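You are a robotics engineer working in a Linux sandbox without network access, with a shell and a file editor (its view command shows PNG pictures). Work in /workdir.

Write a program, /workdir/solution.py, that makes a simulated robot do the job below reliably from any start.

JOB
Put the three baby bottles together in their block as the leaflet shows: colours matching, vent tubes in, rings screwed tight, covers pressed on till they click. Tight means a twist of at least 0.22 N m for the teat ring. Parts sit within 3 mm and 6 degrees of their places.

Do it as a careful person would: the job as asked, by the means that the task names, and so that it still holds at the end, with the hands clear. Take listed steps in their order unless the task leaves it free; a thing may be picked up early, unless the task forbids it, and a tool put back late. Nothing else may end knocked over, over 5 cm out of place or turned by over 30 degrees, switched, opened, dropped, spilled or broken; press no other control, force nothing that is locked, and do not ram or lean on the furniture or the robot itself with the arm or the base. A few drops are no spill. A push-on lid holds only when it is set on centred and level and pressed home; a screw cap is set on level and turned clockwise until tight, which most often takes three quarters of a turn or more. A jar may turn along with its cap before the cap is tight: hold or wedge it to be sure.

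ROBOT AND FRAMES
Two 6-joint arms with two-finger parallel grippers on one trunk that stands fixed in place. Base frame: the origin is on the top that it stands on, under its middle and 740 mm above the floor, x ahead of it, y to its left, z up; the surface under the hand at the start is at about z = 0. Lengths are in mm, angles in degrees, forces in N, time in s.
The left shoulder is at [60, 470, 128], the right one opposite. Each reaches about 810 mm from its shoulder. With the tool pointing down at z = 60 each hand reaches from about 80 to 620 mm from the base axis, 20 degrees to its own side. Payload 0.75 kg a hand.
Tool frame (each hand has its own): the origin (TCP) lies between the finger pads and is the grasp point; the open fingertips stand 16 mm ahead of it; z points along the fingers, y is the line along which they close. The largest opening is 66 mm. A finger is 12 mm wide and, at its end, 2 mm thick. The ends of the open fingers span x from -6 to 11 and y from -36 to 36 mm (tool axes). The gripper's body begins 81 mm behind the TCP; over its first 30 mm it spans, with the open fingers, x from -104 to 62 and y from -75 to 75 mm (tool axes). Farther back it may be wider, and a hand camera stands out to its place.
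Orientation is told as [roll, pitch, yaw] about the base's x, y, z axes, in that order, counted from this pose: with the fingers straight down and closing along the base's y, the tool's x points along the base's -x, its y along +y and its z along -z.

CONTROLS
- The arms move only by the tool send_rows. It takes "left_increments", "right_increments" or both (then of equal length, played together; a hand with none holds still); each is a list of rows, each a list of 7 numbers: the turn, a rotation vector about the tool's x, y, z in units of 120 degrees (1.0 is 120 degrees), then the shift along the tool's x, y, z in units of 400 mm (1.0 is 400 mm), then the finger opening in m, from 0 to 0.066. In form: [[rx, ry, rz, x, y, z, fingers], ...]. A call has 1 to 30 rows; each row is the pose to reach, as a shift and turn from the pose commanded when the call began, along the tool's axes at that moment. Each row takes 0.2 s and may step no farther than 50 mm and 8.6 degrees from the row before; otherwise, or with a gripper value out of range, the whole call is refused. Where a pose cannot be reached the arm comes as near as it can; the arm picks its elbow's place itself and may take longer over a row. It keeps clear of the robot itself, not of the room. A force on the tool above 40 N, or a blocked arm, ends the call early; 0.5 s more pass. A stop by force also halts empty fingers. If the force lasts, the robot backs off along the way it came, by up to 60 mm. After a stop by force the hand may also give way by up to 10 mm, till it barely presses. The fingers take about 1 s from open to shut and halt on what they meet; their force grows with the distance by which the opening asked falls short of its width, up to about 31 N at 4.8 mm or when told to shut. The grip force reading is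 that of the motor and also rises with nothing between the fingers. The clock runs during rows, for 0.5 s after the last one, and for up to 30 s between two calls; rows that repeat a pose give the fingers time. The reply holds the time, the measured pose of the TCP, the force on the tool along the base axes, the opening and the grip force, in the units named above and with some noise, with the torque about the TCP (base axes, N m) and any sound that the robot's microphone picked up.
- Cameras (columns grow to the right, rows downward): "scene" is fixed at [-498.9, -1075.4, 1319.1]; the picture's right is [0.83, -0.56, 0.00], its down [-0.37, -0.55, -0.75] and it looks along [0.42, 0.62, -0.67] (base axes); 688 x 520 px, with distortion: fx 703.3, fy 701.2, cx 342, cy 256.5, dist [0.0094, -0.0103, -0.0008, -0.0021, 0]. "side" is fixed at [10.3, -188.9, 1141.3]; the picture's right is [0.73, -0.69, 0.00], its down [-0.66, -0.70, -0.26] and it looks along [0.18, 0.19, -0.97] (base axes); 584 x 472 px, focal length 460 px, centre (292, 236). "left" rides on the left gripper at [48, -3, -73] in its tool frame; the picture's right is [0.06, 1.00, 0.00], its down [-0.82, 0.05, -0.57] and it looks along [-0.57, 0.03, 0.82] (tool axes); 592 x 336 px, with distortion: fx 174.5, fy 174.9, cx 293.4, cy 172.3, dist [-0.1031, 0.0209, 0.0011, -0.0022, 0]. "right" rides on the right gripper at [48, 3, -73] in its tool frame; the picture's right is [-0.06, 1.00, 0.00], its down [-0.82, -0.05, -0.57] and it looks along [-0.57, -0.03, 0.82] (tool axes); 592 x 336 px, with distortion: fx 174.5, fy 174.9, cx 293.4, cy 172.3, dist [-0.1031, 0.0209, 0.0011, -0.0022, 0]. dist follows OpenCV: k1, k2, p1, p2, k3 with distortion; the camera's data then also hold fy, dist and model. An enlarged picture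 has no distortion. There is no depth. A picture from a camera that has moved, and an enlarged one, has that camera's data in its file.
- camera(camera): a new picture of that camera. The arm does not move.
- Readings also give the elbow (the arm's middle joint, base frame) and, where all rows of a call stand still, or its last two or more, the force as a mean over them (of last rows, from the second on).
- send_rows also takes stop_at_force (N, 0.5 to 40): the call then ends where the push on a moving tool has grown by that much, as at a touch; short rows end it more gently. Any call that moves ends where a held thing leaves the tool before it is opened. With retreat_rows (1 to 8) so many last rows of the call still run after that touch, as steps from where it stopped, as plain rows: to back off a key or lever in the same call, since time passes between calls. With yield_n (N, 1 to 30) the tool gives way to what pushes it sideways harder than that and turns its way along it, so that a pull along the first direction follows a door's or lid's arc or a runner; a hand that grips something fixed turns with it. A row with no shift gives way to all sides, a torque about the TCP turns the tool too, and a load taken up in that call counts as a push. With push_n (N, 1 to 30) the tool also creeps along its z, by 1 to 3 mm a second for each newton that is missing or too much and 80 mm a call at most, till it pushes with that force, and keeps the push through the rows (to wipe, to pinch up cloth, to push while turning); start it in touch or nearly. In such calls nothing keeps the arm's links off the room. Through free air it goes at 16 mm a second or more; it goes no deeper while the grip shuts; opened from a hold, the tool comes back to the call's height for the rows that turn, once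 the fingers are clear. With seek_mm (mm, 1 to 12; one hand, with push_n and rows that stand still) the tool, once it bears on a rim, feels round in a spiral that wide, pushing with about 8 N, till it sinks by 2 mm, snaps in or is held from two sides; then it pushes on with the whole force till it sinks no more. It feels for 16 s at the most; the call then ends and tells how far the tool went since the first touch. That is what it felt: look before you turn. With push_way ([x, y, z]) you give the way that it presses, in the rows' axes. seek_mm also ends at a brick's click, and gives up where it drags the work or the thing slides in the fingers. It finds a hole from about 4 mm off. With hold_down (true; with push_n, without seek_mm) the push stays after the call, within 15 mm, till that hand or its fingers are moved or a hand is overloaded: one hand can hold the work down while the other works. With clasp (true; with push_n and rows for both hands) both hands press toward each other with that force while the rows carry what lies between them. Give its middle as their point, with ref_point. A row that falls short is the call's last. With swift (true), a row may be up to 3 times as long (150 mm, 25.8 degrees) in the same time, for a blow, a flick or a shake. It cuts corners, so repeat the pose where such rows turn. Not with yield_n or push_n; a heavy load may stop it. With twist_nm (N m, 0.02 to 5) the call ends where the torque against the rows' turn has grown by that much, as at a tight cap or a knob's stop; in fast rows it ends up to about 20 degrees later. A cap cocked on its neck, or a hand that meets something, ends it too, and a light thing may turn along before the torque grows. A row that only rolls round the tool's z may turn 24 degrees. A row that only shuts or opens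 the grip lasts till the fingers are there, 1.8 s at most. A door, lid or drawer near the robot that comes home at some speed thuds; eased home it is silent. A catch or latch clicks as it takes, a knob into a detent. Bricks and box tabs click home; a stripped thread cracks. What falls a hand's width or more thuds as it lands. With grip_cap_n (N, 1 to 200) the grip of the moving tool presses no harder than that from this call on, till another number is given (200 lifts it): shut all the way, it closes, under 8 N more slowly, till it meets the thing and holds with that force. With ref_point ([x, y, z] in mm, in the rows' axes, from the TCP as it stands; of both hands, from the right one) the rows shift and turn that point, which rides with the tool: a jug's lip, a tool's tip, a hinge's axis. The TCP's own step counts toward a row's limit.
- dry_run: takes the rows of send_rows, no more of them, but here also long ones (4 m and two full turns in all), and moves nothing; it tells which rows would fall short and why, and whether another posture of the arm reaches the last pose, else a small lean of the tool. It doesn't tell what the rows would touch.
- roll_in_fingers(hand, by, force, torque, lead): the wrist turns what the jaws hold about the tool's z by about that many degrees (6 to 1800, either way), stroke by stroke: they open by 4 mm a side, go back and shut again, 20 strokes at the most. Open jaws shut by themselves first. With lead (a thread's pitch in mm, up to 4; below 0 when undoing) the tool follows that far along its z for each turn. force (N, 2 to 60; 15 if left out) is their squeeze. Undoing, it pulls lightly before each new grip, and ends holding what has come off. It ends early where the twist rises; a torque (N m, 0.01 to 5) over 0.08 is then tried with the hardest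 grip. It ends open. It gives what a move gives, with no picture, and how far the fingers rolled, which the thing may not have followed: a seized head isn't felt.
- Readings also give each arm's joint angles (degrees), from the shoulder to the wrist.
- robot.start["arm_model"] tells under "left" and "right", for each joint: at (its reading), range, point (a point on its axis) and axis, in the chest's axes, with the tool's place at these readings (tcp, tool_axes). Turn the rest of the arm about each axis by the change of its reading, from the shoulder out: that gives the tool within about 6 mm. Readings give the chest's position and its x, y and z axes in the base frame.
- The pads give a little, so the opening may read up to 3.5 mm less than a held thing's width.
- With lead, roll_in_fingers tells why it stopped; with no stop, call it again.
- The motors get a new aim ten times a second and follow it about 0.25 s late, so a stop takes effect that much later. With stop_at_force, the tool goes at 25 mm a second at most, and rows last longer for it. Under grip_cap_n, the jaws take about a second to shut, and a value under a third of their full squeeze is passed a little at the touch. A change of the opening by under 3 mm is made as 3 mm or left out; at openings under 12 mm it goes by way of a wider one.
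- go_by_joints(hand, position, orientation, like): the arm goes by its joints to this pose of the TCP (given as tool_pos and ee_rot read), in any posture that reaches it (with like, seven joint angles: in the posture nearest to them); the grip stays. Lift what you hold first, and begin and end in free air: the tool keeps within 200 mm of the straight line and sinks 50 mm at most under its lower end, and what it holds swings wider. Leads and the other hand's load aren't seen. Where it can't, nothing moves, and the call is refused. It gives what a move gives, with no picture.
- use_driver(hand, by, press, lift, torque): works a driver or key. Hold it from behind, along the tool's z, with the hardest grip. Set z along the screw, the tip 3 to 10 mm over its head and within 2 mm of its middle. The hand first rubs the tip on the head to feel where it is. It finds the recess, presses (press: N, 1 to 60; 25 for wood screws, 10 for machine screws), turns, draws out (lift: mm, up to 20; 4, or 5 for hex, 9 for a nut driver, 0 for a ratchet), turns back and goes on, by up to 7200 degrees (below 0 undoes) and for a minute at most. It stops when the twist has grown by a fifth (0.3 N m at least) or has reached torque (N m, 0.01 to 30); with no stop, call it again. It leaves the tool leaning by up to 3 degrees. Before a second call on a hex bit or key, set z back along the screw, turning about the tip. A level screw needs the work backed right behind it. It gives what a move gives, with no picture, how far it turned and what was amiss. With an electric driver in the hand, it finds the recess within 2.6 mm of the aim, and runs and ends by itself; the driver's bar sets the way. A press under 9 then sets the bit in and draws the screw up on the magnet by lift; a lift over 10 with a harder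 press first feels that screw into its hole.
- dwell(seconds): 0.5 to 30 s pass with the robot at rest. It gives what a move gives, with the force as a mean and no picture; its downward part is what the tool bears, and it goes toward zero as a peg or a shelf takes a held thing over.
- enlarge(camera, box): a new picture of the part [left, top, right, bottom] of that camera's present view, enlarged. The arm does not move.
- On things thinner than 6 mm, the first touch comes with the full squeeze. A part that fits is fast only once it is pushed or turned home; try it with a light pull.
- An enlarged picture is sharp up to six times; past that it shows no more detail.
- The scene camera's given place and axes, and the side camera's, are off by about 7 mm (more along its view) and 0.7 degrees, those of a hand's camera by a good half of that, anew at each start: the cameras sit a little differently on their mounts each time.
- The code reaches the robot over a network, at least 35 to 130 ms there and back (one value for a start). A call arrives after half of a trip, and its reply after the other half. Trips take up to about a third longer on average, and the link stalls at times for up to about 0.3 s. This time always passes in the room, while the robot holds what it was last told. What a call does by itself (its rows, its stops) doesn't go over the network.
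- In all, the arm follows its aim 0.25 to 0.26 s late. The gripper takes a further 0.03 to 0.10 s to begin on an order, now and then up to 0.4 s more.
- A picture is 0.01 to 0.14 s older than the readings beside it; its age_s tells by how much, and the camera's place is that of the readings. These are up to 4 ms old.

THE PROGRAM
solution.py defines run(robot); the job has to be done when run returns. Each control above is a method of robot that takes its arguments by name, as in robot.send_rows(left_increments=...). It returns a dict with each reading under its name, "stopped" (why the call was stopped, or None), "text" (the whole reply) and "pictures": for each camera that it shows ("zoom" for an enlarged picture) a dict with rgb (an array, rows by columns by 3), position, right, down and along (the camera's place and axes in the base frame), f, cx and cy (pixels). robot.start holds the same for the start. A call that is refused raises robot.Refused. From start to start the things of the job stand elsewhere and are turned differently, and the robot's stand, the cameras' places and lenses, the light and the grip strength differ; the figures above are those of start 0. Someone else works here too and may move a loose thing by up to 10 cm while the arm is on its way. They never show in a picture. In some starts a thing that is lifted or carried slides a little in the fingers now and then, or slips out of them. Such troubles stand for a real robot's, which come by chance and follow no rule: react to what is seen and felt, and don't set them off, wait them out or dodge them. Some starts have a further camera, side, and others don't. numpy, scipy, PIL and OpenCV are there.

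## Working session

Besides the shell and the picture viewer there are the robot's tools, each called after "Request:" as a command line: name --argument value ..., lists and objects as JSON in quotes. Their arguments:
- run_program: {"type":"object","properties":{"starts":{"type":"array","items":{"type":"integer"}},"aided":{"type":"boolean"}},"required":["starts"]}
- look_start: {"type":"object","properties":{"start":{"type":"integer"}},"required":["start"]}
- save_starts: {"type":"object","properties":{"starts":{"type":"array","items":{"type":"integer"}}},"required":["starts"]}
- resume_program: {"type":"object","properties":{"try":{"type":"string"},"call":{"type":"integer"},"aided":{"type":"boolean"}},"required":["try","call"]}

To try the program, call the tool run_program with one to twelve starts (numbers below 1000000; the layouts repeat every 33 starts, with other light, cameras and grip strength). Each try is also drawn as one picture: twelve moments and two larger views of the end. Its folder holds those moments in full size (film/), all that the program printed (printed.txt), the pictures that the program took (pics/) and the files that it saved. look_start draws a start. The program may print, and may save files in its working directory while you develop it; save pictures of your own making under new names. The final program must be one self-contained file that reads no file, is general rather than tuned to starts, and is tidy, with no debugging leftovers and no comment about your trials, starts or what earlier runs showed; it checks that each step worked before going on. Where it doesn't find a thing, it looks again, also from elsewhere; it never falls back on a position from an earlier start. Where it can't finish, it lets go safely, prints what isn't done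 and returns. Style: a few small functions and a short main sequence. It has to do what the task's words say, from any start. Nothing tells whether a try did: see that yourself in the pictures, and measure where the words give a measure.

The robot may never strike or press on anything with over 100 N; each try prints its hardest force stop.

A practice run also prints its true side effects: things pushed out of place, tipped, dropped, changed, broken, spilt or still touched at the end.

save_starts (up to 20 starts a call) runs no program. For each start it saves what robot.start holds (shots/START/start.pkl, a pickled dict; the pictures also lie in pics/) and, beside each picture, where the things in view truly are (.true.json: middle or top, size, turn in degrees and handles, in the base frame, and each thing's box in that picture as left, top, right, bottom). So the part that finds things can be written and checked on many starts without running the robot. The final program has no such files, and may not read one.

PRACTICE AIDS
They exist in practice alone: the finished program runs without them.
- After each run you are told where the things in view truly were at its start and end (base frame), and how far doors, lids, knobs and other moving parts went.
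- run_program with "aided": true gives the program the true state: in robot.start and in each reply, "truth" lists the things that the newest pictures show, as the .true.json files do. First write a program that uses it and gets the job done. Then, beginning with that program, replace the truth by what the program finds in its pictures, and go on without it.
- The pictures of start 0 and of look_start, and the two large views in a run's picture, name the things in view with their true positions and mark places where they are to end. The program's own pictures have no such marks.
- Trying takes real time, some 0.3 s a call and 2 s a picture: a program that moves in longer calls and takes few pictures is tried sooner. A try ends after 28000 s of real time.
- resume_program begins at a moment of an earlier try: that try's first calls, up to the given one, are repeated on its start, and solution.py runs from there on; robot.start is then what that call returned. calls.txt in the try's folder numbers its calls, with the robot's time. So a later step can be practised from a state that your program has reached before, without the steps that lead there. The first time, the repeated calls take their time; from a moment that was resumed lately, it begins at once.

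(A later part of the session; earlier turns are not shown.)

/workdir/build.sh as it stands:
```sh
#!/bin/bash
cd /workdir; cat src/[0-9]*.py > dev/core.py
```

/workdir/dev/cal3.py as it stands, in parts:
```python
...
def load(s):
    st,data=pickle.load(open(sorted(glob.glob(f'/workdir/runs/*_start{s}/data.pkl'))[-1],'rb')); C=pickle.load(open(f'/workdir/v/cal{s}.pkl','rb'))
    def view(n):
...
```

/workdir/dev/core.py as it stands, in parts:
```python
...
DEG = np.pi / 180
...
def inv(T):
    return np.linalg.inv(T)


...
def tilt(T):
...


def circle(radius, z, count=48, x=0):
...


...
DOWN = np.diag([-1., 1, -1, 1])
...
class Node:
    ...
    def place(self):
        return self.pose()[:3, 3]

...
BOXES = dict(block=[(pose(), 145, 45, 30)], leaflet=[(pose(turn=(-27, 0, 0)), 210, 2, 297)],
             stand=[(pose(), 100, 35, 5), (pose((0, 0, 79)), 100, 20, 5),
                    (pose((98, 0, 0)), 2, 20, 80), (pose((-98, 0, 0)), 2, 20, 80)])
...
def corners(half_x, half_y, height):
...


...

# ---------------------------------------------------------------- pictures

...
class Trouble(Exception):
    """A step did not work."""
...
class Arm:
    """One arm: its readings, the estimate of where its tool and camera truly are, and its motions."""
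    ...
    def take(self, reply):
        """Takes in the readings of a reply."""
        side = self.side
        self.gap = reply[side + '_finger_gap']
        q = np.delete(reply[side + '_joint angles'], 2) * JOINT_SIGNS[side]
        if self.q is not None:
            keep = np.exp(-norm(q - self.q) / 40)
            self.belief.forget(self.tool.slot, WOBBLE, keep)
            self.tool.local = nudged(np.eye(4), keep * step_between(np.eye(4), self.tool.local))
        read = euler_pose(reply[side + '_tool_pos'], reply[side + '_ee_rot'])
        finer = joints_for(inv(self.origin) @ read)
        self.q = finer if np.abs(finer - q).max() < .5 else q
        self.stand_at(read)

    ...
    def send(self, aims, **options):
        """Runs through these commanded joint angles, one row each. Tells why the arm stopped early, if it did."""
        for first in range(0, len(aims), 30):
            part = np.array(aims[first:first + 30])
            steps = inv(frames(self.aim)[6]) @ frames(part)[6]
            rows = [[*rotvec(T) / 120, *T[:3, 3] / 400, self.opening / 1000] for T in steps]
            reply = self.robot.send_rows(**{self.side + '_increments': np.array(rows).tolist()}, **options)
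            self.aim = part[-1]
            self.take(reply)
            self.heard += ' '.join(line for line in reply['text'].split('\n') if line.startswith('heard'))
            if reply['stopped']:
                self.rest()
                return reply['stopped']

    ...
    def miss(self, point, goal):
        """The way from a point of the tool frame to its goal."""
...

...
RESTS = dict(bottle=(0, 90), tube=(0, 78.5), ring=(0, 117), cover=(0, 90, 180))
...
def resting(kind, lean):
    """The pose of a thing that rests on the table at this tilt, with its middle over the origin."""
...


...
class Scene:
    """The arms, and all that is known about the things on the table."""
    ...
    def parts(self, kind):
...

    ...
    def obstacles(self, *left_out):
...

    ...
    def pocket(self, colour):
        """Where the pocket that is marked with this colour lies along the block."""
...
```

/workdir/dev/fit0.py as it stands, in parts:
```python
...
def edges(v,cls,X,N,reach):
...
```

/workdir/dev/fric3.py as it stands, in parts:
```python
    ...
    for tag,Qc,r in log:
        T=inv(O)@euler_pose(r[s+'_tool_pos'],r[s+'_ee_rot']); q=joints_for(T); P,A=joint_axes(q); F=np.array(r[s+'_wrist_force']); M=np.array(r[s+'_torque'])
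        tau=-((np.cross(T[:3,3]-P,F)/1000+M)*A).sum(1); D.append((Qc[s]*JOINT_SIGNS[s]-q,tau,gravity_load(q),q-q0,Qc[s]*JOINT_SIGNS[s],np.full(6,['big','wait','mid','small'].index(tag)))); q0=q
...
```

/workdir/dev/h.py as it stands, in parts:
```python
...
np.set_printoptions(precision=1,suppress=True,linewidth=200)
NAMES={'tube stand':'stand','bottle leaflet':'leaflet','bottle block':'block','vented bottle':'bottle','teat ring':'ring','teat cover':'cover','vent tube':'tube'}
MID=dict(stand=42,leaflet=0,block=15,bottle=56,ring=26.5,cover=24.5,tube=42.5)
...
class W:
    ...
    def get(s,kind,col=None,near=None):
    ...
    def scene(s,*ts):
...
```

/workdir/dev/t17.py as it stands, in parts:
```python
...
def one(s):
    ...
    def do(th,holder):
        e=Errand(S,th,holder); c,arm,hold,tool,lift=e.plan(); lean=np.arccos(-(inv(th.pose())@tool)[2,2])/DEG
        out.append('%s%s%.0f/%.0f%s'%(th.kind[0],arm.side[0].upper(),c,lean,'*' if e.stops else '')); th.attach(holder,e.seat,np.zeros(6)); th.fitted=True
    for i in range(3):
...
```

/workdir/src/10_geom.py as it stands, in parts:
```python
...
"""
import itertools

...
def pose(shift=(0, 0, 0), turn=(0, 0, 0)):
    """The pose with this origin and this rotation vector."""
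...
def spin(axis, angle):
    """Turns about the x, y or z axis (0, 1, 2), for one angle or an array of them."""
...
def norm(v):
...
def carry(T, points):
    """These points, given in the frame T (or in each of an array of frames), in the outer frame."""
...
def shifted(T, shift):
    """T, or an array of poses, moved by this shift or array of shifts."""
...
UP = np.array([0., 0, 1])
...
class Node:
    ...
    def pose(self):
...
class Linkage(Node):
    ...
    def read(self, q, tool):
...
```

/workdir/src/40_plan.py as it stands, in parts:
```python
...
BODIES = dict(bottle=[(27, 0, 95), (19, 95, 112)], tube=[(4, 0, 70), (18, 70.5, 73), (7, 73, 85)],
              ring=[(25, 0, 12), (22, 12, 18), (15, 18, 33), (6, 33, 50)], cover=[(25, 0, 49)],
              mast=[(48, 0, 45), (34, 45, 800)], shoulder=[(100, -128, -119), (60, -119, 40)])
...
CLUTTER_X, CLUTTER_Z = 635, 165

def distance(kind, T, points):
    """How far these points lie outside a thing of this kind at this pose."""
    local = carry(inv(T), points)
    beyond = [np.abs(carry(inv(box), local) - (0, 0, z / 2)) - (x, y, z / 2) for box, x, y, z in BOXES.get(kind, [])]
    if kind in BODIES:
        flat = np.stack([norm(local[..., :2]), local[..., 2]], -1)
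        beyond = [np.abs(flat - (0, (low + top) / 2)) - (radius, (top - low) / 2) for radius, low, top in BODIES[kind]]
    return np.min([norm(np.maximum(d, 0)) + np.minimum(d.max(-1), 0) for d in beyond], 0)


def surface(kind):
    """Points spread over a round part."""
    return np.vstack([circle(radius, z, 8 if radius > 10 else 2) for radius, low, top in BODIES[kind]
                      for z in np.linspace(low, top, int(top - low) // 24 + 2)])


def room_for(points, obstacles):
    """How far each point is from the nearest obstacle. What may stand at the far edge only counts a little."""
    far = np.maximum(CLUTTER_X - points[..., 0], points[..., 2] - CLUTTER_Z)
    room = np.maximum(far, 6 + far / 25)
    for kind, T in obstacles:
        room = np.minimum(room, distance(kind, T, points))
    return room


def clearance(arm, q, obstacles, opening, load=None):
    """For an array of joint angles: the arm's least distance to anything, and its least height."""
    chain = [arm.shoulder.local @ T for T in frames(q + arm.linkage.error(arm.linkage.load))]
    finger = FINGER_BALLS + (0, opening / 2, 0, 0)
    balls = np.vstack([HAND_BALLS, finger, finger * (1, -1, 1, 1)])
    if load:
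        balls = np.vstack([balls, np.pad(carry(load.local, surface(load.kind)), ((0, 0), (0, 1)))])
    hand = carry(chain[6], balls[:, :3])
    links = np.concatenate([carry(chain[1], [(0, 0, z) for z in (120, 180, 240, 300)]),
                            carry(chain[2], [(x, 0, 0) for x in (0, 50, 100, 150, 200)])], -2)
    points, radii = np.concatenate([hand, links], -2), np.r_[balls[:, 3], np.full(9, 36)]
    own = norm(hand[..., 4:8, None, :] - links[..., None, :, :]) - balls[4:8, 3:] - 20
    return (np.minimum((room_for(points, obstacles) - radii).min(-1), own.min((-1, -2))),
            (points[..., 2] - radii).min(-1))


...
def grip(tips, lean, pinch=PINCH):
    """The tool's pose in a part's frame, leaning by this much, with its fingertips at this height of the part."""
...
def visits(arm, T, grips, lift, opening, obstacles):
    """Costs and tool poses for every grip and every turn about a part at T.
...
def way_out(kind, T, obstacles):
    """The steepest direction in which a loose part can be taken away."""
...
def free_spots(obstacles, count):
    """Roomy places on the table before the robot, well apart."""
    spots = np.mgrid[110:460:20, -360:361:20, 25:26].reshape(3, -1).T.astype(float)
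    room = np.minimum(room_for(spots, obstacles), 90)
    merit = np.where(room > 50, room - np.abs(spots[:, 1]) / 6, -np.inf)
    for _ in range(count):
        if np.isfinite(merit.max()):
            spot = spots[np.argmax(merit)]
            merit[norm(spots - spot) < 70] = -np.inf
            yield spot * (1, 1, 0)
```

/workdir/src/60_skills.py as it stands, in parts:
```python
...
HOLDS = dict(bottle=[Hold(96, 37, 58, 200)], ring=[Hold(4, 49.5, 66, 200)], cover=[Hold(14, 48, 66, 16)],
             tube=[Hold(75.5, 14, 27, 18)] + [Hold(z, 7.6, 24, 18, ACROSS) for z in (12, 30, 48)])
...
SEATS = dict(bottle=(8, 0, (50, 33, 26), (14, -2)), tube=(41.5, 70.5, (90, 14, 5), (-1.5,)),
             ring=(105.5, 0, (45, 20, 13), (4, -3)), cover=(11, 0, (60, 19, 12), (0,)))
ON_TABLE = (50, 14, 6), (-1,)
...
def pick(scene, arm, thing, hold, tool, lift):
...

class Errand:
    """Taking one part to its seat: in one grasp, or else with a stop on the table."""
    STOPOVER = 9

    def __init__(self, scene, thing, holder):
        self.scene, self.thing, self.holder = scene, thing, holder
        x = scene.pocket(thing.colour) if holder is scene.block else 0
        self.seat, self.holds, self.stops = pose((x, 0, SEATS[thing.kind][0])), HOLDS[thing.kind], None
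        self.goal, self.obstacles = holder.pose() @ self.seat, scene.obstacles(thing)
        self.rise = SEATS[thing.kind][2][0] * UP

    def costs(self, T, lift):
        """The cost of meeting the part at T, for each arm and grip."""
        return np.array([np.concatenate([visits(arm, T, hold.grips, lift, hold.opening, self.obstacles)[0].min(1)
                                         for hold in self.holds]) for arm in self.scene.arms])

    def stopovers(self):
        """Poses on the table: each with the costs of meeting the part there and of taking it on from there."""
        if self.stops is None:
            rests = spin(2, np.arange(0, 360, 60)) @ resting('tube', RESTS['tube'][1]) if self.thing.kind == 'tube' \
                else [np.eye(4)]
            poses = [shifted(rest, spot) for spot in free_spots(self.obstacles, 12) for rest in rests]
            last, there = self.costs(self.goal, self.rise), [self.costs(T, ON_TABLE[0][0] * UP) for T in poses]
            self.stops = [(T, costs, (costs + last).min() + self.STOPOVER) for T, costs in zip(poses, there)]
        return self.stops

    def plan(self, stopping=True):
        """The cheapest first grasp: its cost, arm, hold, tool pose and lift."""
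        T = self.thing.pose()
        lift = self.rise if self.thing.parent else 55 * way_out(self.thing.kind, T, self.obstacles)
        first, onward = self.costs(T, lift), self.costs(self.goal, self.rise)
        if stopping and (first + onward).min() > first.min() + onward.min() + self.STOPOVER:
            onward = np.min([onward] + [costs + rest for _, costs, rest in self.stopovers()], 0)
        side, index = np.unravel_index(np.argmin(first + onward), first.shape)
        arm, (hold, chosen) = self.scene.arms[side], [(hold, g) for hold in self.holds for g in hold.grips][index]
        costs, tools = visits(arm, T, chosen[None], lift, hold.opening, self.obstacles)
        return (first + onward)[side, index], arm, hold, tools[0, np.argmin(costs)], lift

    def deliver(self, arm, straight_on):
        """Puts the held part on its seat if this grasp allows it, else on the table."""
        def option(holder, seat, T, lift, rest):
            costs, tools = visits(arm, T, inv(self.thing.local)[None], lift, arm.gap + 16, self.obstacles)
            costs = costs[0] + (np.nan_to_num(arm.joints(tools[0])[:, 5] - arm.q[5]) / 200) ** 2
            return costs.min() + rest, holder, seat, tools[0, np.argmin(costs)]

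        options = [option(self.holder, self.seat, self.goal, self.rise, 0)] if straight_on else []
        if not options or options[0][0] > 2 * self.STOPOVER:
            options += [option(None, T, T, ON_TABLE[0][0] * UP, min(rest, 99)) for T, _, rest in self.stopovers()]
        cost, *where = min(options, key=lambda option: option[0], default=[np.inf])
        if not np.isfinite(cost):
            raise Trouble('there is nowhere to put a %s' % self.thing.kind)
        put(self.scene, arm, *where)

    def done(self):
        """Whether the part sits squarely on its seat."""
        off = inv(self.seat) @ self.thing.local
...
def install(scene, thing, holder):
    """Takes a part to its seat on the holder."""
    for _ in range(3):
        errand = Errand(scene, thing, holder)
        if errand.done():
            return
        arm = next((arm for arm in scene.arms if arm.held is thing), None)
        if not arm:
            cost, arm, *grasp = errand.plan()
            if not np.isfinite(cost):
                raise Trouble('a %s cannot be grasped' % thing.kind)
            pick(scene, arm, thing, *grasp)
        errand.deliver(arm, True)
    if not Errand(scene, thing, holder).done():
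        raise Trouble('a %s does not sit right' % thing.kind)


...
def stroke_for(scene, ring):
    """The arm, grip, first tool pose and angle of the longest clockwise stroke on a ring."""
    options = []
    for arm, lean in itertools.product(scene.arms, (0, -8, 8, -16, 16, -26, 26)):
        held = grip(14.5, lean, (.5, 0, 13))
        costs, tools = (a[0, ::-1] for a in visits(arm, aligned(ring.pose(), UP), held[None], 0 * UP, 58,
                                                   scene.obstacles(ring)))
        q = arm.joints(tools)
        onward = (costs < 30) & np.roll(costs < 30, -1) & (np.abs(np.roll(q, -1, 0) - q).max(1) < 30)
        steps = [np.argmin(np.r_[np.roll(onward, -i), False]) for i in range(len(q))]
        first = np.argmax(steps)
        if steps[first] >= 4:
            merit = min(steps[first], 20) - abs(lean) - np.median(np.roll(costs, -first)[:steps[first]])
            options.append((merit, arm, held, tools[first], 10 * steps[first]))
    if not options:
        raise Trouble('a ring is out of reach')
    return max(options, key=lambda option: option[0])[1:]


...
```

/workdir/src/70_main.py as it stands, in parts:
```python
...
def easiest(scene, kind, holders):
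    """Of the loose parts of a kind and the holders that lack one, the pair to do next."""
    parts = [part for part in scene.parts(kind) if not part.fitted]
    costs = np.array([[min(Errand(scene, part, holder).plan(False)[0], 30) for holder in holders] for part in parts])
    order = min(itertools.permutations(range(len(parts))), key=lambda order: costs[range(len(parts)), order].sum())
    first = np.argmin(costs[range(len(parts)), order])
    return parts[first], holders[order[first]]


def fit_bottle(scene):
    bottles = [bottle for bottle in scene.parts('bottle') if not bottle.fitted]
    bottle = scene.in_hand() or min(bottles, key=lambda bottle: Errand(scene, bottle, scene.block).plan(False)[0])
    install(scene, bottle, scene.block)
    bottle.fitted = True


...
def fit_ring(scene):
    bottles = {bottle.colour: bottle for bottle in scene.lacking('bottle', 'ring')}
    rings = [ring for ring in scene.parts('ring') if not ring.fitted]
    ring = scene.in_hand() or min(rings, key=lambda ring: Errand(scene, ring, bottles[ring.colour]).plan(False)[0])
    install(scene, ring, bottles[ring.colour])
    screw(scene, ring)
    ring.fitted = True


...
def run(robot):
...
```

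```bash
cd /workdir; python3 - <<'E'
p='src/40_plan.py'; s=open(p).read()
a=s.index('def distance('); b=s.index('def surface(')
s=s[:a]+'''def distance(kind, T, points):
    """How far these points lie outside a thing of this kind at this pose."""
    local = lambda frame: frame[:3, :3].T @ (points - frame[:3, 3]).T
    beyond = [np.abs(local(T @ box @ pose(z / 2 * UP))) - [[x], [y], [z / 2]] for box, x, y, z in BOXES.get(kind, [])]
    if kind in BODIES:
        x, y, z = local(T)
        off_axis = np.sqrt(x * x + y * y)
        beyond = [np.array([off_axis - radius, np.maximum(low - z, z - top)]) for radius, low, top in BODIES[kind]]
    return np.min([norm(np.maximum(d, 0).T) + np.minimum(d.max(0), 0) for d in beyond], 0)


@functools.cache
def extent(kind):
    """The corners of boxes that enclose a thing."""
    boxes = BOXES.get(kind) or [(pose(low * UP), radius, radius, top - low) for radius, low, top in BODIES[kind]]
    return np.vstack([carry(box, corners(*size)) for box, *size in boxes])


'''+s[b:]
a=s.index('def room_for('); b=s.index('def clearance(')
s=s[:a]+'''def room_for(points, obstacles, horizon=70):
    """How far each point is from the nearest obstacle. What may stand at the far edge only counts a little."""
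    flat = points.reshape(-1, 3)
    x, y, z = flat.T.copy()
    far = np.maximum(CLUTTER_X - x, z - CLUTTER_Z)
    room = np.maximum(far, 6 + far / 25)
    for kind, T in obstacles:
        box = carry(T, extent(kind))
        low, high = box.min(0) - horizon, box.max(0) + horizon
        near = np.flatnonzero((x > low[0]) & (x < high[0]) & (y > low[1]) & (y < high[1]) & (z < high[2]))
        if len(near):
            room[near] = np.minimum(room[near], distance(kind, T, flat[near]))
    return room.reshape(points.shape[:-1])


'''+s[b:]
s=s.replace("np.minimum(room_for(spots, obstacles), 90)","np.minimum(room_for(spots, obstacles, 90), 90)")
open(p,'w').write(s)
p='src/10_geom.py'; s=open(p).read(); s=s.replace("import itertools","import functools\nimport itertools"); open(p,'w').write(s)
p='src/70_main.py'; s=open(p).read()
s=s.replace('''    costs = np.array([[min(Errand(scene, part, holder).plan(False)[0], 30) for holder in holders] for part in parts])
''','''    errands = [Errand(scene, part, holder) for part, holder in zip(parts, holders)]
    costs = np.array([[min((a.first + b.last).min(), 30) for b in errands] for a in errands])
''')
s=s.replace("Errand(scene, bottle, scene.block).plan(False)[0]","Errand(scene, bottle, scene.block).direct_cost()")
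s=s.replace("Errand(scene, ring, bottles[ring.colour]).plan(False)[0]","Errand(scene, ring, bottles[ring.colour]).direct_cost()")
open(p,'w').write(s)
p='src/60_skills.py'; s=open(p).read()
a=s.index('class Errand'); b=s.index('    def deliver(')
s=s[:a]+'''class Errand:
    """Taking one part to its seat: in one grasp, or else with a stop on the table."""
    STOPOVER = 9

    def __init__(self, scene, thing, holder):
        self.scene, self.thing, self.holder = scene, thing, holder
        x = scene.pocket(thing.colour) if holder is scene.block else 0
        self.seat, self.holds = pose((x, 0, SEATS[thing.kind][0])), HOLDS[thing.kind]
        self.goal, self.obstacles = holder.pose() @ self.seat, scene.obstacles(thing)
        self.rise = SEATS[thing.kind][2][0] * UP
        self.lift = self.rise if thing.parent else 55 * way_out(thing.kind, thing.pose(), self.obstacles)

    def costs(self, T, lift):
        """The cost of meeting the part at T, for each arm and grip."""
        return np.array([np.concatenate([visits(arm, T, hold.grips, lift, hold.opening, self.obstacles)[0].min(1)
                                         for hold in self.holds]) for arm in self.scene.arms])

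    @functools.cached_property
    def first(self):
        return self.costs(self.thing.pose(), self.lift)

    @functools.cached_property
    def last(self):
        return self.costs(self.goal, self.rise)

    @functools.cached_property
    def stopovers(self):
        """Poses on the table: each with the costs of meeting the part there and of taking it on from there."""
        lying = self.thing.kind == 'tube'
        rests = spin(2, np.arange(0, 360, 60)) @ resting('tube', RESTS['tube'][1]) if lying else [np.eye(4)]
        poses = [shifted(rest, spot) for spot in free_spots(self.obstacles, 6 if lying else 12) for rest in rests]
        there = [self.costs(T, ON_TABLE[0][0] * UP) for T in poses]
        return [(T, costs, (costs + self.last).min() + self.STOPOVER) for T, costs in zip(poses, there)]

    def direct_cost(self):
        return (self.first + self.last).min()

    def plan(self):
        """The cheapest first grasp: its cost, arm, hold and tool pose."""
        total = self.first + self.last
        if total.min() > self.first.min() + self.last.min() + self.STOPOVER:
            total = np.min([total] + [self.first + costs + rest for _, costs, rest in self.stopovers], 0)
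        side, index = np.unravel_index(np.argmin(total), total.shape)
        arm, (hold, chosen) = self.scene.arms[side], [(hold, g) for hold in self.holds for g in hold.grips][index]
        costs, tools = visits(arm, self.thing.pose(), chosen[None], self.lift, hold.opening, self.obstacles)
        return total.min(), arm, hold, tools[0, np.argmin(costs)]

'''+s[b:]
s=s.replace("def deliver(self, arm, straight_on):","def deliver(self, arm):")
s=s.replace("""        options = [option(self.holder, self.seat, self.goal, self.rise, 0)] if straight_on else []
        if not options or options[0][0] > 2 * self.STOPOVER:""","""        options = [option(self.holder, self.seat, self.goal, self.rise, 0)]
        if options[0][0] > 2 * self.STOPOVER:""")
s=s.replace("in self.stopovers()]","in self.stopovers]").replace("key=lambda option: option[0], default=[np.inf])","key=lambda option: option[0])")
s=s.replace("pick(scene, arm, thing, *grasp)\n        errand.deliver(arm, True)","pick(scene, arm, thing, *grasp, errand.lift)\n        errand.deliver(arm)")
open(p,'w').write(s)
p='dev/t17.py'; s=open(p).read()
s=s.replace("c,arm,hold,tool,lift=e.plan()","c,arm,hold,tool=e.plan()").replace("e.stops else","'stopovers' in e.__dict__ else").replace(".plan(False)[0]",".direct_cost()")
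open(p,'w').write(s)
E
./build.sh; cd dev; export OMP_NUM_THREADS=1 OPENBLAS_NUM_THREADS=1; timeout 300 python3 -c "
import cProfile,pstats,t17
cProfile.run('print(t17.one(0))','/tmp/p.prof')
pstats.Stats('/tmp/p.prof').sort_stats('tottime').print_stats(8)" | cut -c1-170; timeout 400 python3 t17.py
```

```text
 0 2s bL0/0 bL0/0 bL0/0 tL3/10 tL3/10 tL7/50 rR6/50 (l330,0) rL2/30 (l330,0) rL0/0 (l230,0) cL0/0 cR0/10 cR2/30
Wed Dec 30 23:55:30 2026    /tmp/p.prof

         387462 function calls (384220 primitive calls) in 2.313 seconds

   Ordered by: internal time
   List reduced from 494 to 8 due to restriction <8>

   ncalls  tottime  percall  cumtime  percall filename:lineno(function)
      255    0.356    0.001    0.935    0.004 /workdir/dev/core.py:778(room_for)
      225    0.351    0.002    1.720    0.008 /workdir/dev/core.py:793(clearance)
     5065    0.201    0.000    0.214    0.000 /workdir/dev/core.py:47(carry)
     1979    0.162    0.000    0.435    0.000 /workdir/dev/core.py:754(distance)
    18301    0.134    0.000    0.134    0.000 {method 'reduce' of 'numpy.ufunc' objects}
      326    0.121    0.000    0.211    0.001 /workdir/dev/core.py:123(joints_for)
     2432    0.112    0.000    0.122    0.000 /workdir/dev/core.py:24(spin)
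      237    0.095    0.000    0.160    0.001 /workdir/dev/core.py:114(frames)


 0 2s bL0/0 bL0/0 bL0/0 tL3/10 tL3/10 tL7/50 rR6/50 (l330,0) rL2/30 (l330,0) rL0/0 (l230,0) cL0/0 cR0/10 cR2/30
 1 2s bL1/20 bL2/30 bL3/40 tR3/10 tL5/30 tLinf/60 rR0/0 (r330,0) rR0/0 (r330,0) rR0/0 (r330,0) cR0/0 cR0/0 cR0/0
 2 2s bR0/0 bL0/0 bL1/20 tL3/10 tL3/10 tR5/30 rR0/10 (l330,0) rR0/0 (l330,0) rR0/0 (r330,0) cR0/0 cR0/0 cR0/10
 3 2s bL0/10 bL2/30 bR8/60 tR3/10 tL4/20 tL6/40 rR0/0 (r330,0) rR0/0 (r330,0) rR1/20 (r330,0) cR0/0 cR0/0 cR0/0
 4 2s bL0/0 bL1/20 bR2/30 tR3/10 tL3/10 tL7/40 rR0/0 (l330,0) rR0/0 (r330,0) rR0/0 (r330,0) cR0/0 cR0/0 cR0/0
 5 3s bL0/0 bL0/0 bL0/0 tL3/10 tL3/10 tL16/70* rL1/20 (l330,0) rR1/20 (l330,0) rL0/0 (r330,0) cR0/0 cL0/10 cL1/20
 6 2s bL0/0 bL0/0 bL1/20 tL3/10 tL3/10 tL7/40 rR0/0 (r330,0) rR0/0 (l240,0) rR0/10 (l200,0) cR0/0 cR0/0 cR0/10
 7 3s bL0/10 bR1/20 bL5/40 tL4/10 tR4/20 tL15/90* rR0/0 (r330,0) rR0/0 (r330,0) rR0/0 (r330,0) cR0/0 cR0/0 cR0/0
 8 2s bL0/0 bL0/0 bL0/0 tL3/10 tL3/10 tL6/50 rR1/10 (l330,0) rL1/20 (l330,0) rR2/30 (l330,0) cL0/10 cR1/20 cR1/20
 9 2s bL0/0 bL0/10 bR0/10 tL3/10 tL3/10 tL5/30 rR0/0 (r330,0) rR0/0 (r330,0) rR0/0 (l330,0) cR0/0 cR0/0 cR0/10
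10 3s bL0/0 bL0/0 bL1/20 tL3/10 tL3/10 tL13/30* rR2/30 (l330,0) rR0/10 (l330,0) rR0/10 (r330,0) cR0/0 cR0/10 cR2/30
11 2s bL0/0 bL0/0 bL0/0 tL3/10 tL3/10 tL8/50 rR0/0 (r250,0) rR0/10 (l330,0) rR1/20 (l330,0) cR0/0 cR0/10 cR2/30
12 2s bL0/0 bL0/0 bL0/10 tL3/10 tL3/10 tL4/10 rR0/0 (r330,0) rR0/0 (l330,0) rL0/0 (l330,0) cR0/0 cR0/10 cL2/30
13 4s bL0/0 bL0/0 bL0/0 tL3/10 tL3/10 tL16/90* rR9/0* (l330,0) rR3/30 (l330,0) rR1/10 (l330,0) cL0/0 cL0/10 cR1/20
14 3s bL0/0 bL0/0 bL0/0 tL3/10 tL3/10 tL16/70* rR2/30 (l330,0) rL0/10 (l330,0) rL2/30 (l330,0) cL2/30 cR2/30 cR2/30
15 2s bL0/0 bL0/0 bL0/0 tL3/10 tL3/10 tL7/60 rR0/0 (l330,0) rR1/20 (l330,0) rR4/40 (l330,0) cR0/0 cL0/10 cR1/20
16 2s bL0/0 bL0/10 bL1/20 tL3/10 tL3/10 tL14/50 rR1/20 (l330,0) rR0/0 (r330,0) rR0/0 (r330,0) cR0/0 cR0/0 cR1/20
17 2s bL0/0 bL0/0 bL1/20 tL3/10 tL3/0 tL4/20 rR2/30 (l330,0) rR0/10 (l330,0) rR0/0 (r330,0) cR0/0 cR0/10 cL1/20
18 2s bL0/0 bL0/0 bL0/0 tL3/10 tL3/10 tL7/60 rL1/20 (l330,0) rR2/30 (l330,0) rR0/10 (l330,0) cL0/0 cR0/10 cR2/30
19 2s bL0/0 bL0/10 bL2/30 tL3/0 tL4/20 tL8/60 rR0/10 (l330,0) rR0/0 (r330,0) rR0/10 (r330,0) cR0/0 cR0/0 cR0/10
20 2s bR0/0 bL0/0 bL3/40 tL3/10 tR4/10 tR6/40 rR0/10 (l330,0) rR0/0 (r330,0) rR0/0 (r330,0) cR0/0 cR0/0 cR0/10
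21 2s bL0/0 bL0/0 bL0/10 tL3/10 tL3/10 tL12/60 rR0/10 (r90,8) rR0/10 (l330,0) rR0/0 (l330,0) cR0/0 cR0/10 cL1/20
22 2s bR0/0 bL0/10 bL2/30 tL3/10 tL4/20 tL8/60 rR0/0 (r330,0) rR0/0 (r330,0) rR0/0 (l330,0) cR0/0 cR0/0 cR0/0
23 2s bL0/0 bL0/10 bL1/20 tL3/10 tL3/10 tL5/30 rR0/0 (r330,0) rR0/0 (r330,0) rR0/0 (r330,0) cR0/0 cR0/0 cR0/0
24 2s bL0/0 bL0/10 bL2/30 tL3/10 tR3/10 tL7/60 rR0/0 (r330,0) rR0/0 (r330,0) rR0/0 (r330,0) cR0/0 cR0/0 cR0/0
25 2s bL0/0 bL0/10 bL0/10 tL3/10 tL3/10 tL4/20 rR2/30 (l330,0) rR0/10 (l330,0) rR0/0 (r330,0) cR0/0 cR1/10 cR6/30
26 2s bL0/0 bR1/20 bL1/20 tR3/10 tL3/10 tR4/20 rR0/0 (l330,0) rR0/0 (r330,0) rR0/0 (r330,0) cR0/0 cR0/0 cR0/0
27 2s bL0/0 bL0/10 bL3/30 tL3/10 tL4/20 tL7/50 rR5/30 (r330,0) rR0/10 (r330,0) rR0/10 (l330,0) cR0/0 cR0/0 cR0/10
28 2s bL0/0 bL0/0 bL0/0 tL3/10 tL3/10 tL7/50 rR3/40 (l330,0) rR1/20 (l330,0) rR0/0 (l330,0) cR0/0 cR1/20 cL5/40
29 2s bL0/0 bL0/10 bL2/30 tL3/10 tL4/20 tR6/50 rR0/0 (r330,0) rR0/0 (r330,0) rR0/0 (r330,0) cR0/0 cR0/0 cR0/0
30 3s bL0/0 bL0/0 bL0/0 tL3/10 tL3/10 tL16/90* rR3/40 (l330,0) rR1/20 (l330,0) rR0/10 (l330,0) cR0/10 cL1/30 cR2/20
31 2s bL0/0 bL0/0 bL0/0 tL3/10 tL3/10 tL8/60 rL0/0 (l330,0) rL1/20 (l330,0) rR2/30 (l330,0) cR2/20 cR2/30 cR3/40
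32 2s bL0/0 bR0/10 bL1/20 tL3/10 tL3/10 tL8/60 rR0/0 (r330,0) rR0/0 (r330,0) rR0/10 (l330,0) cR0/0 cR0/10 cR2/20
```

```bash
cd /workdir; df -h /workdir | tail -1; du -sh runs; cat > dev/dbg.py <<'E'


# ================================================================ development harness
import time, traceback, pickle, os, sys
np.set_printoptions(precision=1, suppress=True, linewidth=220)
NAMES={'tube stand':'stand','bottle leaflet':'leaflet','bottle block':'block','vented bottle':'bottle','teat ring':'ring','teat cover':'cover','vent tube':'tube'}
MID=dict(stand=42,leaflet=0,block=15,bottle=56,ring=26.5,cover=24.5,tube=42.5)
class D: depth=0; n=0; clock=0; truth=[]; fits=[]; scene=None; log=None; step=0; rec=[]; quiet=False; t0=time.time(); troubles=[]
def log(*a): print('#%d %.0fs'%(D.n,D.clock)+'  '*D.depth,*a,file=D.log,flush=True)
def name(x):
    if isinstance(x,Thing): return '%s%s'%(x.kind,x.colour[0].upper() if x.kind in('bottle','ring') else D.scene.parts(x.kind).index(x) if x.kind in('tube','cover') else '')
    if isinstance(x,Arm): return x.side
    if isinstance(x,np.ndarray): return str(x[:3,3])+'t%.0f'%tilt(x@DOWN if x[2,2]<0 else x) if x.shape==(4,4) else str(x) if x.size<7 else ''
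    if isinstance(x,(int,float,str)): return str(x)
    if callable(x): return x.__name__
    return ''
class Wrap:
    def __init__(s,robot): s.robot=robot; s.start=robot.start; s.Refused=robot.Refused; D.truth=robot.start.get('truth',[])
    def __getstate__(s): return {}
    def __getattr__(s,nm):
        if nm.startswith('__') or nm=='robot': raise AttributeError
        def f(**k):
            r=getattr(s.robot,nm)(**k); D.n+=1; D.clock=r.get('clock',D.clock); D.last=r
            D.rec.append((nm,k,{a:(b if a!='pictures' else {c:{e:g for e,g in d.items() if e!='rgb'} for c,d in b.items()}) for a,b in r.items()}))
            if r.get('truth'): D.truth=r['truth']
            if nm=='send_rows':
                side='left' if 'left_increments' in k else 'right'
                extra=[l for l in r['text'].split('\n') if not l.startswith(('clock','left','right','chest')) and l.strip()]
                log('. %s%d p%s F%s Tz%.2f gap%.1f'%(side[0],len(k[side+'_increments']),np.array(r[side+'_tool_pos']),np.round(r[side+'_wrist_force']).astype(int),r[side+'_torque'][2],r[side+'_finger_gap']),{a:b for a,b in k.items() if 'incr' not in a} or '',' | '.join(extra)[:200])
            return r
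        return f
def truth_list(truth):
    out=[]
    for t in truth:
        if t['name'] not in NAMES: continue
        k=NAMES[t['name']]; c=np.array(t['centre'],float)
        if k=='leaflet': c=carry(pose(c*[1,1,0],(0,0,t['yaw'])),(0,-96.5,0))
        out.append((k,c,t))
    return out
def err(t):
    c=carry(t.pose(),(0,0,MID[t.kind])); L=[u for u in truth_list(D.truth) if u[0]==t.kind]
    if not L: return ''
    u=min(L,key=lambda u:norm(u[1]-c)); return ' e%s t%.0f/%d'%(np.round(c-u[1]).astype(int),tilt(t.pose()),u[2]['tilt'])
def overlay(view,fits,k=1.5):
    im=np.clip(view.image[:,:,::-1],0,255)*(.6+.4*view.open[:,:,None]); im=cv2.resize(im.astype(np.uint8),None,fx=k,fy=k,interpolation=cv2.INTER_CUBIC)
    for th,f in fits:
        if hasattr(f.edges,'weight'):
            for u,w in zip(f.edges.pixels,f.edges.weight): cv2.circle(im,tuple(np.int32(((u+.5)*k-.5)*16)),13,((0,255,255) if th.seen else (255,128,0)) if w>.4 else (0,0,255),-1,cv2.LINE_AA,4)
            if th.kind!='fingers': cv2.putText(im,'%s %.2f'%(name(th),f.share),tuple(np.int32(f.edges.pixels.max(0)*k)),0,.38,(255,255,0),1)
    cv2.putText(im,'#%d'%D.n,(4,16),0,.55,(255,255,255),2)
    return im
def traced(fn):
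    @functools.wraps(fn)
    def g(*a,**k):
        log('>',fn.__name__,' '.join(filter(None,map(name,a)))); D.depth+=1
        try: r=fn(*a,**k)
        except Trouble as e:
            if not hasattr(e,'told'): e.told=True; log('!! TROUBLE',e); D.troubles.append('#%d %s'%(D.n,e))
            raise
        finally: D.depth-=1
        if isinstance(r,(bool,np.bool_)): log('<',r)
        return r
    return g
def patch():
    G=globals()
    for nm in TRACE:
        if '.' in nm: c,m=nm.split('.'); hasattr(G[c],m) and setattr(G[c],m,traced(getattr(G[c],m)))
        elif nm in G: G[nm]=traced(G[nm])
    fit0,accept0,look0,trim0,insist0,init0=Scene.fit,Scene.accept,Scene.look,Arm.trim,insist,Scene.__init__
    def init(s,*a): D.scene=s; init0(s,*a)
    def fit(s,view,thing,*a,**k): f=fit0(s,view,thing,*a,**k); D.fits[thing]=f; return f
    def accept(s,view,thing,f): D.fits[thing]=f; accept0(s,view,thing,f)
    def look(s,arm,*a,**k):
        D.fits={}; before={t:t.credit for t in s.things}; v=look0(s,arm,*a,**k); cv2.imwrite('o%04d.jpg'%D.n,overlay(v,D.fits.items()),[1,88]); out=[]
        for t,f in D.fits.items():
            if t.kind=='fingers': continue
            near=norm(t.place()-arm.tool.place())<130; changed=bool(before[t])!=bool(t.credit) or t.credit<before[t]
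            if near or changed:
                L=inv(arm.tool.pose())@t.pose() if t is arm.held else t.local if t.parent else t.pose()
                out.append('%s%s%s %.2f v%.1f s%.1f %s%s%s'%('' if t.seen else '-',name(t),'(c%d>%d)'%(before[t],t.credit) if changed else '',f.share,f.shown,getattr(f,'stretch',0),L[:3,3],' ax%s'%(L[:2,2]/DEG) if t.parent else '',err(t) if t is arm.held or changed or norm(t.place()-arm.tool.place())<100 else ''))
        log('look',arm.side[0],'; '.join(out)); return v
    def trim(s,point,goal,way,*a):
        m0=s.miss(point,goal); trim0(s,point,goal,way,*a); log('trim',m0,'->',s.miss(point,goal))
    def ins(scene,step,*a):
        if D.step<SKIP: D.step+=1; return
        pickle.dump(scene,open('ck%d.pkl'%D.step,'wb')); log('=== step',D.step,step.__name__,'real %.0f'%(time.time()-D.t0)); D.step+=1
        if D.step>STOP: raise Trouble('stop')
        return insist0(scene,step,*a)
    Scene.fit,Scene.accept,Scene.look,Arm.trim,G['insist'],Scene.__init__=fit,accept,look,trim,ins,init
TRACE='sight check_load reach_for pick wiggle put let_go install screw click_on recover locate inspect survey Scene.park Scene.travel Scene.lose drag verify settle_block'.split()
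real_run=run; SKIP=0; STOP=99; RESUME=None
def run(robot):
    D.log=open('log.txt','w'); patch(); w=Wrap(robot)
    if RESUME:
        class U(pickle.Unpickler):
            def find_class(s,m,n): return globals()[n] if n in globals() and not m.startswith('numpy') else super().find_class(m,n)
        S=D.scene=U(open(RESUME,'rb')).load(); S.robot=w
        for a in S.arms: a.robot=w
        Scene.__new__=lambda c,*a:S; Scene.__init__=lambda *a:None
    try: real_run(w)
    except Exception: log(traceback.format_exc()); print(traceback.format_exc()[-500:])
    finally:
        pickle.dump((robot.start,D.rec),open('rec.pkl','wb'))
        print('calls %d clock %.0f real %.0f steps %d troubles %d'%(D.n,D.clock,time.time()-D.t0,D.step,len(D.troubles)),'; '.join(D.troubles)[:300])
E
cat > mk.sh <<'E'
#!/bin/bash
# mk.sh [python settings]  -> development solution.py
cd /workdir; ./build.sh; cat dev/core.py dev/dbg.py > solution.py; echo "$1" >> solution.py; python3 -m py_compile solution.py
E
chmod +x mk.sh; ./mk.sh "STOP=4"; which pyflakes; python3 -m pyflakes dev/core.py
```

```text
/dev/vda        252G  2.9G   79G   4% /
1020M	runswhich: no pyflakes in (/usr/local/sbin:/usr/local/bin:/usr/sbin:/usr/bin:/sbin:/bin)
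python3.13: No module named pyflakes
```

Request:
run_program --starts '[0,2,3]' --aided true

```text
start 0: the program ran to its end; ended at 0 s after 0 calls; force stops 0; side effects: none; picture: runs/019_start0/film.png
truly, at the start (base frame, mm): bottle block middle [163.0, 148.0, 15.0], turned -105.0 degrees; vented bottle middle [247.0, 561.0, 56.0], turned -42.0 degrees; vent tube middle [475.0, 453.0, 43.0], turned 106.0 degrees; vented bottle middle [300.0, 356.0, 56.0], turned 87.0 degrees; vent tube middle [504.0, 371.0, 43.0], turned 109.0 degrees; vented bottle middle [298.0, 153.0, 56.0], turned 23.0 degrees; vent tube middle [193.0, 452.0, 12.0], turned 3.0 degrees; teat ring middle [142.0, -305.0, 27.0], turned 116.0 degrees; teat cover middle [306.0, 34.0, 25.0], turned -129.0 degrees; teat ring middle [149.0, -198.0, 27.0], turned 139.0 degrees; teat cover middle [375.0, -170.0, 25.0], turned 53.0 degrees; teat ring middle [379.0, 181.0, 27.0], turned 176.0 degrees; teat cover middle [294.0, -383.0, 25.0], turned 172.0 degrees; tube stand middle [420.0, 444.0, 42.0], turned -96.0 degrees; bottle leaflet middle [586.0, 87.0, 133.0], turned -83.0 degrees; milk filters box middle [725.0, -740.0, 80.0], turned -83.0 degrees
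truly, at the end (base frame, mm): bottle block middle [163.0, 148.0, 15.0], turned -105.0 degrees; vented bottle middle [247.0, 561.0, 56.0], turned -42.0 degrees; vent tube middle [475.0, 453.0, 43.0], turned 106.0 degrees; vented bottle middle [300.0, 356.0, 56.0], turned 87.0 degrees; vent tube middle [504.0, 371.0, 43.0], turned 109.0 degrees; vented bottle middle [298.0, 153.0, 56.0], turned 23.0 degrees; vent tube middle [193.0, 452.0, 12.0], turned 3.0 degrees; teat ring middle [142.0, -305.0, 27.0], turned 116.0 degrees; teat cover middle [306.0, 34.0, 25.0], turned -129.0 degrees; teat ring middle [149.0, -198.0, 27.0], turned 139.0 degrees; teat cover middle [375.0, -170.0, 25.0], turned 53.0 degrees; teat ring middle [379.0, 181.0, 27.0], turned 176.0 degrees; teat cover middle [294.0, -383.0, 25.0], turned 172.0 degrees; tube stand middle [420.0, 444.0, 42.0], turned -96.0 degrees; bottle leaflet middle [586.0, 87.0, 133.0], turned -83.0 degrees; milk filters box middle [725.0, -740.0, 80.0], turned -83.0 degrees
st):
  File "solution.py", line 1668, in run
    try: real_run(w)
         ~~~~~~~~^^^
  File "solution.py", line 1562, in run
    insist(scene, step)
    ~~~~~~^^^^^^^^^^^^^
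  File "solution.py", line 1654, in ins
    pickle.dump(scene,open('ck%d.pkl'%D.step,'wb')); log('=== step',D.step,step.__name__,'real %.0f'%(time.time()-D.t0)); D.step+=1
    ~~~~~~~~~~~^^^^^^^^^^^^^^^^^^^^^^^^^^^^^^^^^^^^
_pickle.PicklingError: Can't pickle <class '<run_path>.Scene'>: import of module '<run_path>' failed

calls 0 clock 0 real 0 steps 0 troubles 0

start 2: the program ran to its end; ended at 0 s after 0 calls; force stops 0; side effects: none; picture: runs/019_start2/film.png
truly, at the start (base frame, mm): bottle block middle [181.0, -27.0, 15.0], turned -76.0 degrees; vented bottle middle [129.0, 274.0, 56.0], turned -119.0 degrees; vent tube middle [146.0, 389.0, 53.0], turned -101.0 degrees; vented bottle middle [332.0, -97.0, 56.0], turned 174.0 degrees; vent tube middle [376.0, 80.0, 43.0], turned 152.0 degrees; vented bottle middle [245.0, 348.0, 56.0], turned -83.0 degrees; vent tube middle [323.0, 427.0, 43.0], turned 68.0 degrees; teat ring middle [318.0, -219.0, 27.0], turned -161.0 degrees; teat cover middle [152.0, -353.0, 25.0], turned 148.0 degrees; teat ring middle [295.0, -301.0, 27.0], turned 178.0 degrees; teat cover middle [436.0, -454.0, 25.0], turned 99.0 degrees; teat ring middle [108.0, -250.0, 27.0], turned -106.0 degrees; teat cover middle [228.0, -437.0, 25.0], turned -130.0 degrees; bottle leaflet middle [539.0, -146.0, 133.0], turned -83.0 degrees; tube stand middle [355.0, 280.0, 42.0], turned -90.0 degrees
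truly, at the end (base frame, mm): bottle block middle [181.0, -27.0, 15.0], turned -76.0 degrees; vented bottle middle [129.0, 274.0, 56.0], turned -119.0 degrees; vent tube middle [146.0, 389.0, 53.0], turned -101.0 degrees; vented bottle middle [332.0, -97.0, 56.0], turned 174.0 degrees; vent tube middle [376.0, 80.0, 43.0], turned 152.0 degrees; vented bottle middle [245.0, 348.0, 56.0], turned -83.0 degrees; vent tube middle [323.0, 427.0, 43.0], turned 68.0 degrees; teat ring middle [318.0, -219.0, 27.0], turned -161.0 degrees; teat cover middle [152.0, -353.0, 25.0], turned 148.0 degrees; teat ring middle [295.0, -301.0, 27.0], turned 178.0 degrees; teat cover middle [436.0, -454.0, 25.0], turned 99.0 degrees; teat ring middle [108.0, -250.0, 27.0], turned -106.0 degrees; teat cover middle [228.0, -437.0, 25.0], turned -130.0 degrees; bottle leaflet middle [539.0, -146.0, 133.0], turned -83.0 degrees; tube stand middle [355.0, 280.0, 42.0], turned -90.0 degrees
st):
  File "solution.py", line 1668, in run
    try: real_run(w)
         ~~~~~~~~^^^
  File "solution.py", line 1562, in run
    insist(scene, step)
    ~~~~~~^^^^^^^^^^^^^
  File "solution.py", line 1654, in ins
    pickle.dump(scene,open('ck%d.pkl'%D.step,'wb')); log('=== step',D.step,step.__name__,'real %.0f'%(time.time()-D.t0)); D.step+=1
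    ~~~~~~~~~~~^^^^^^^^^^^^^^^^^^^^^^^^^^^^^^^^^^^^
_pickle.PicklingError: Can't pickle <class '<run_path>.Scene'>: import of module '<run_path>' failed

calls 0 clock 0 real 0 steps 0 troubles 0

start 3: the program ran to its end; ended at 0 s after 0 calls; force stops 0; side effects: none; picture: runs/019_start3/film.png
truly, at the start (base frame, mm): bottle block middle [202.0, -163.0, 15.0], turned -97.0 degrees; vented bottle middle [321.0, 510.0, 56.0], turned -74.0 degrees; vent tube middle [352.0, 201.0, 43.0], turned -22.0 degrees; vented bottle middle [70.0, 290.0, 56.0], turned -122.0 degrees; vent tube middle [300.0, 33.0, 43.0], turned 14.0 degrees; vented bottle middle [209.0, 267.0, 56.0], turned 76.0 degrees; vent tube middle [221.0, 100.0, 12.0], turned 179.0 degrees; teat ring middle [274.0, -363.0, 27.0], turned -15.0 degrees; teat cover middle [359.0, -362.0, 25.0], turned 88.0 degrees; teat ring middle [395.0, -264.0, 27.0], turned -13.0 degrees; teat cover middle [400.0, -64.0, 25.0], turned 92.0 degrees; teat ring middle [419.0, 25.0, 27.0], turned -26.0 degrees; teat cover middle [381.0, -166.0, 25.0], turned 77.0 degrees; bottle leaflet middle [606.0, 80.0, 133.0], turned -93.0 degrees; tube stand middle [405.0, 330.0, 42.0], turned -90.0 degrees
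truly, at the end (base frame, mm): bottle block middle [202.0, -163.0, 15.0], turned -97.0 degrees; vented bottle middle [321.0, 510.0, 56.0], turned -74.0 degrees; vent tube middle [352.0, 201.0, 43.0], turned -22.0 degrees; vented bottle middle [70.0, 290.0, 56.0], turned -122.0 degrees; vent tube middle [300.0, 33.0, 43.0], turned 14.0 degrees; vented bottle middle [209.0, 267.0, 56.0], turned 76.0 degrees; vent tube middle [221.0, 100.0, 12.0], turned 179.0 degrees; teat ring middle [274.0, -363.0, 27.0], turned -15.0 degrees; teat cover middle [359.0, -362.0, 25.0], turned 88.0 degrees; teat ring middle [395.0, -264.0, 27.0], turned -13.0 degrees; teat cover middle [400.0, -64.0, 25.0], turned 92.0 degrees; teat ring middle [419.0, 25.0, 27.0], turned -26.0 degrees; teat cover middle [381.0, -166.0, 25.0], turned 77.0 degrees; bottle leaflet middle [606.0, 80.0, 133.0], turned -93.0 degrees; tube stand middle [405.0, 330.0, 42.0], turned -90.0 degrees
st):
  File "solution.py", line 1668, in run
    try: real_run(w)
         ~~~~~~~~^^^
  File "solution.py", line 1562, in run
    insist(scene, step)
    ~~~~~~^^^^^^^^^^^^^
  File "solution.py", line 1654, in ins
    pickle.dump(scene,open('ck%d.pkl'%D.step,'wb')); log('=== step',D.step,step.__name__,'real %.0f'%(time.time()-D.t0)); D.step+=1
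    ~~~~~~~~~~~^^^^^^^^^^^^^^^^^^^^^^^^^^^^^^^^^^^^
_pickle.PicklingError: Can't pickle <class '<run_path>.Scene'>: import of module '<run_path>' failed

calls 0 clock 0 real 0 steps 0 troubles 0
```

```bash
cd /workdir; cat > mk.sh <<'E'
#!/bin/bash
# mk.sh [python settings]  -> development solution.py
cd /workdir; ./build.sh; cat dev/core.py dev/dbg.py > dev/live.py; echo "$1" >> dev/live.py; python3 -m py_compile dev/live.py
printf "import sys\nsys.path.insert(0, '/workdir/dev')\nfrom live import run  # $(md5sum < dev/live.py | cut -c1-8)\n" > solution.py
E
./mk.sh "STOP=4"
```

```text
(no output)
```

Request:
run_program --starts '[0,2]' --aided true

```text
start 0: the program ran to its end; ended at 192 s after 161 calls; force stops 0; side effects: none; picture: runs/020_start0/film.png
truly, at the start (base frame, mm): bottle block middle [163.0, 148.0, 15.0], turned -105.0 degrees; vented bottle middle [247.0, 561.0, 56.0], turned -42.0 degrees; vent tube middle [475.0, 453.0, 43.0], turned 106.0 degrees; vented bottle middle [300.0, 356.0, 56.0], turned 87.0 degrees; vent tube middle [504.0, 371.0, 43.0], turned 109.0 degrees; vented bottle middle [298.0, 153.0, 56.0], turned 23.0 degrees; vent tube middle [193.0, 452.0, 12.0], turned 3.0 degrees; teat ring middle [142.0, -305.0, 27.0], turned 116.0 degrees; teat cover middle [306.0, 34.0, 25.0], turned -129.0 degrees; teat ring middle [149.0, -198.0, 27.0], turned 139.0 degrees; teat cover middle [375.0, -170.0, 25.0], turned 53.0 degrees; teat ring middle [379.0, 181.0, 27.0], turned 176.0 degrees; teat cover middle [294.0, -383.0, 25.0], turned 172.0 degrees; tube stand middle [420.0, 444.0, 42.0], turned -96.0 degrees; bottle leaflet middle [586.0, 87.0, 133.0], turned -83.0 degrees; milk filters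 box middle [725.0, -740.0, 80.0], turned -83.0 degrees
truly, at the end (base frame, mm): bottle block middle [163.0, 148.0, 15.0], turned -105.0 degrees; vented bottle middle [187.0, 241.0, 64.0], turned -128.0 degrees; vent tube middle [140.0, 60.0, 93.0], turned 32.0 degrees; vented bottle middle [164.0, 148.0, 64.0], turned 38.0 degrees; vent tube middle [504.0, 371.0, 43.0], turned 109.0 degrees; vented bottle middle [139.0, 57.0, 64.0], turned -9.0 degrees; vent tube middle [193.0, 452.0, 12.0], turned 3.0 degrees; teat ring middle [142.0, -305.0, 27.0], turned 116.0 degrees; teat cover middle [306.0, 34.0, 25.0], turned -129.0 degrees; teat ring middle [149.0, -198.0, 27.0], turned 139.0 degrees; teat cover middle [375.0, -170.0, 25.0], turned 53.0 degrees; teat ring middle [379.0, 181.0, 27.0], turned 176.0 degrees; teat cover middle [294.0, -383.0, 25.0], turned 172.0 degrees; tube stand middle [420.0, 444.0, 42.0], turned -96.0 degrees
Stopped, because stop
Not fitted: green ring, orange ring, purple ring, white cover, blue tube, white cover, blue tube, white cover
calls 161 clock 192 real 321 steps 5 troubles 0

start 2: the program ran to its end; ended at 186 s after 172 calls; force stops 0; side effects: none; picture: runs/020_start2/film.png
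truly, at the start (base frame, mm): bottle block middle [181.0, -27.0, 15.0], turned -76.0 degrees; vented bottle middle [129.0, 274.0, 56.0], turned -119.0 degrees; vent tube middle [146.0, 389.0, 53.0], turned -101.0 degrees; vented bottle middle [332.0, -97.0, 56.0], turned 174.0 degrees; vent tube middle [376.0, 80.0, 43.0], turned 152.0 degrees; vented bottle middle [245.0, 348.0, 56.0], turned -83.0 degrees; vent tube middle [323.0, 427.0, 43.0], turned 68.0 degrees; teat ring middle [318.0, -219.0, 27.0], turned -161.0 degrees; teat cover middle [152.0, -353.0, 25.0], turned 148.0 degrees; teat ring middle [295.0, -301.0, 27.0], turned 178.0 degrees; teat cover middle [436.0, -454.0, 25.0], turned 99.0 degrees; teat ring middle [108.0, -250.0, 27.0], turned -106.0 degrees; teat cover middle [228.0, -437.0, 25.0], turned -130.0 degrees; bottle leaflet middle [539.0, -146.0, 133.0], turned -83.0 degrees; tube stand middle [355.0, 280.0, 42.0], turned -90.0 degrees
truly, at the end (base frame, mm): bottle block middle [181.0, -27.0, 15.0], turned -76.0 degrees; vented bottle middle [158.0, 65.0, 64.0], turned -124.0 degrees; vent tube middle [159.0, 61.0, 93.0], turned -143.0 degrees; vented bottle middle [181.0, -26.0, 64.0], turned -171.0 degrees; vent tube middle [376.0, 80.0, 43.0], turned 152.0 degrees; vented bottle middle [204.0, -119.0, 64.0], turned -124.0 degrees; vent tube middle [323.0, 427.0, 43.0], turned 68.0 degrees; teat ring middle [318.0, -219.0, 27.0], turned -161.0 degrees; teat cover middle [152.0, -353.0, 25.0], turned 148.0 degrees; teat ring middle [295.0, -301.0, 27.0], turned 178.0 degrees; teat cover middle [436.0, -454.0, 25.0], turned 99.0 degrees; teat ring middle [108.0, -250.0, 27.0], turned -106.0 degrees; teat cover middle [228.0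, -437.0, 25.0], turned -130.0 degrees; tube stand middle [355.0, 280.0, 42.0], turned -90.0 degrees
Stopped, because stop
Not fitted: green ring, orange ring, purple ring, blue tube, white cover, blue tube, white cover, white cover
calls 172 clock 186 real 387 steps 5 troubles 0
```

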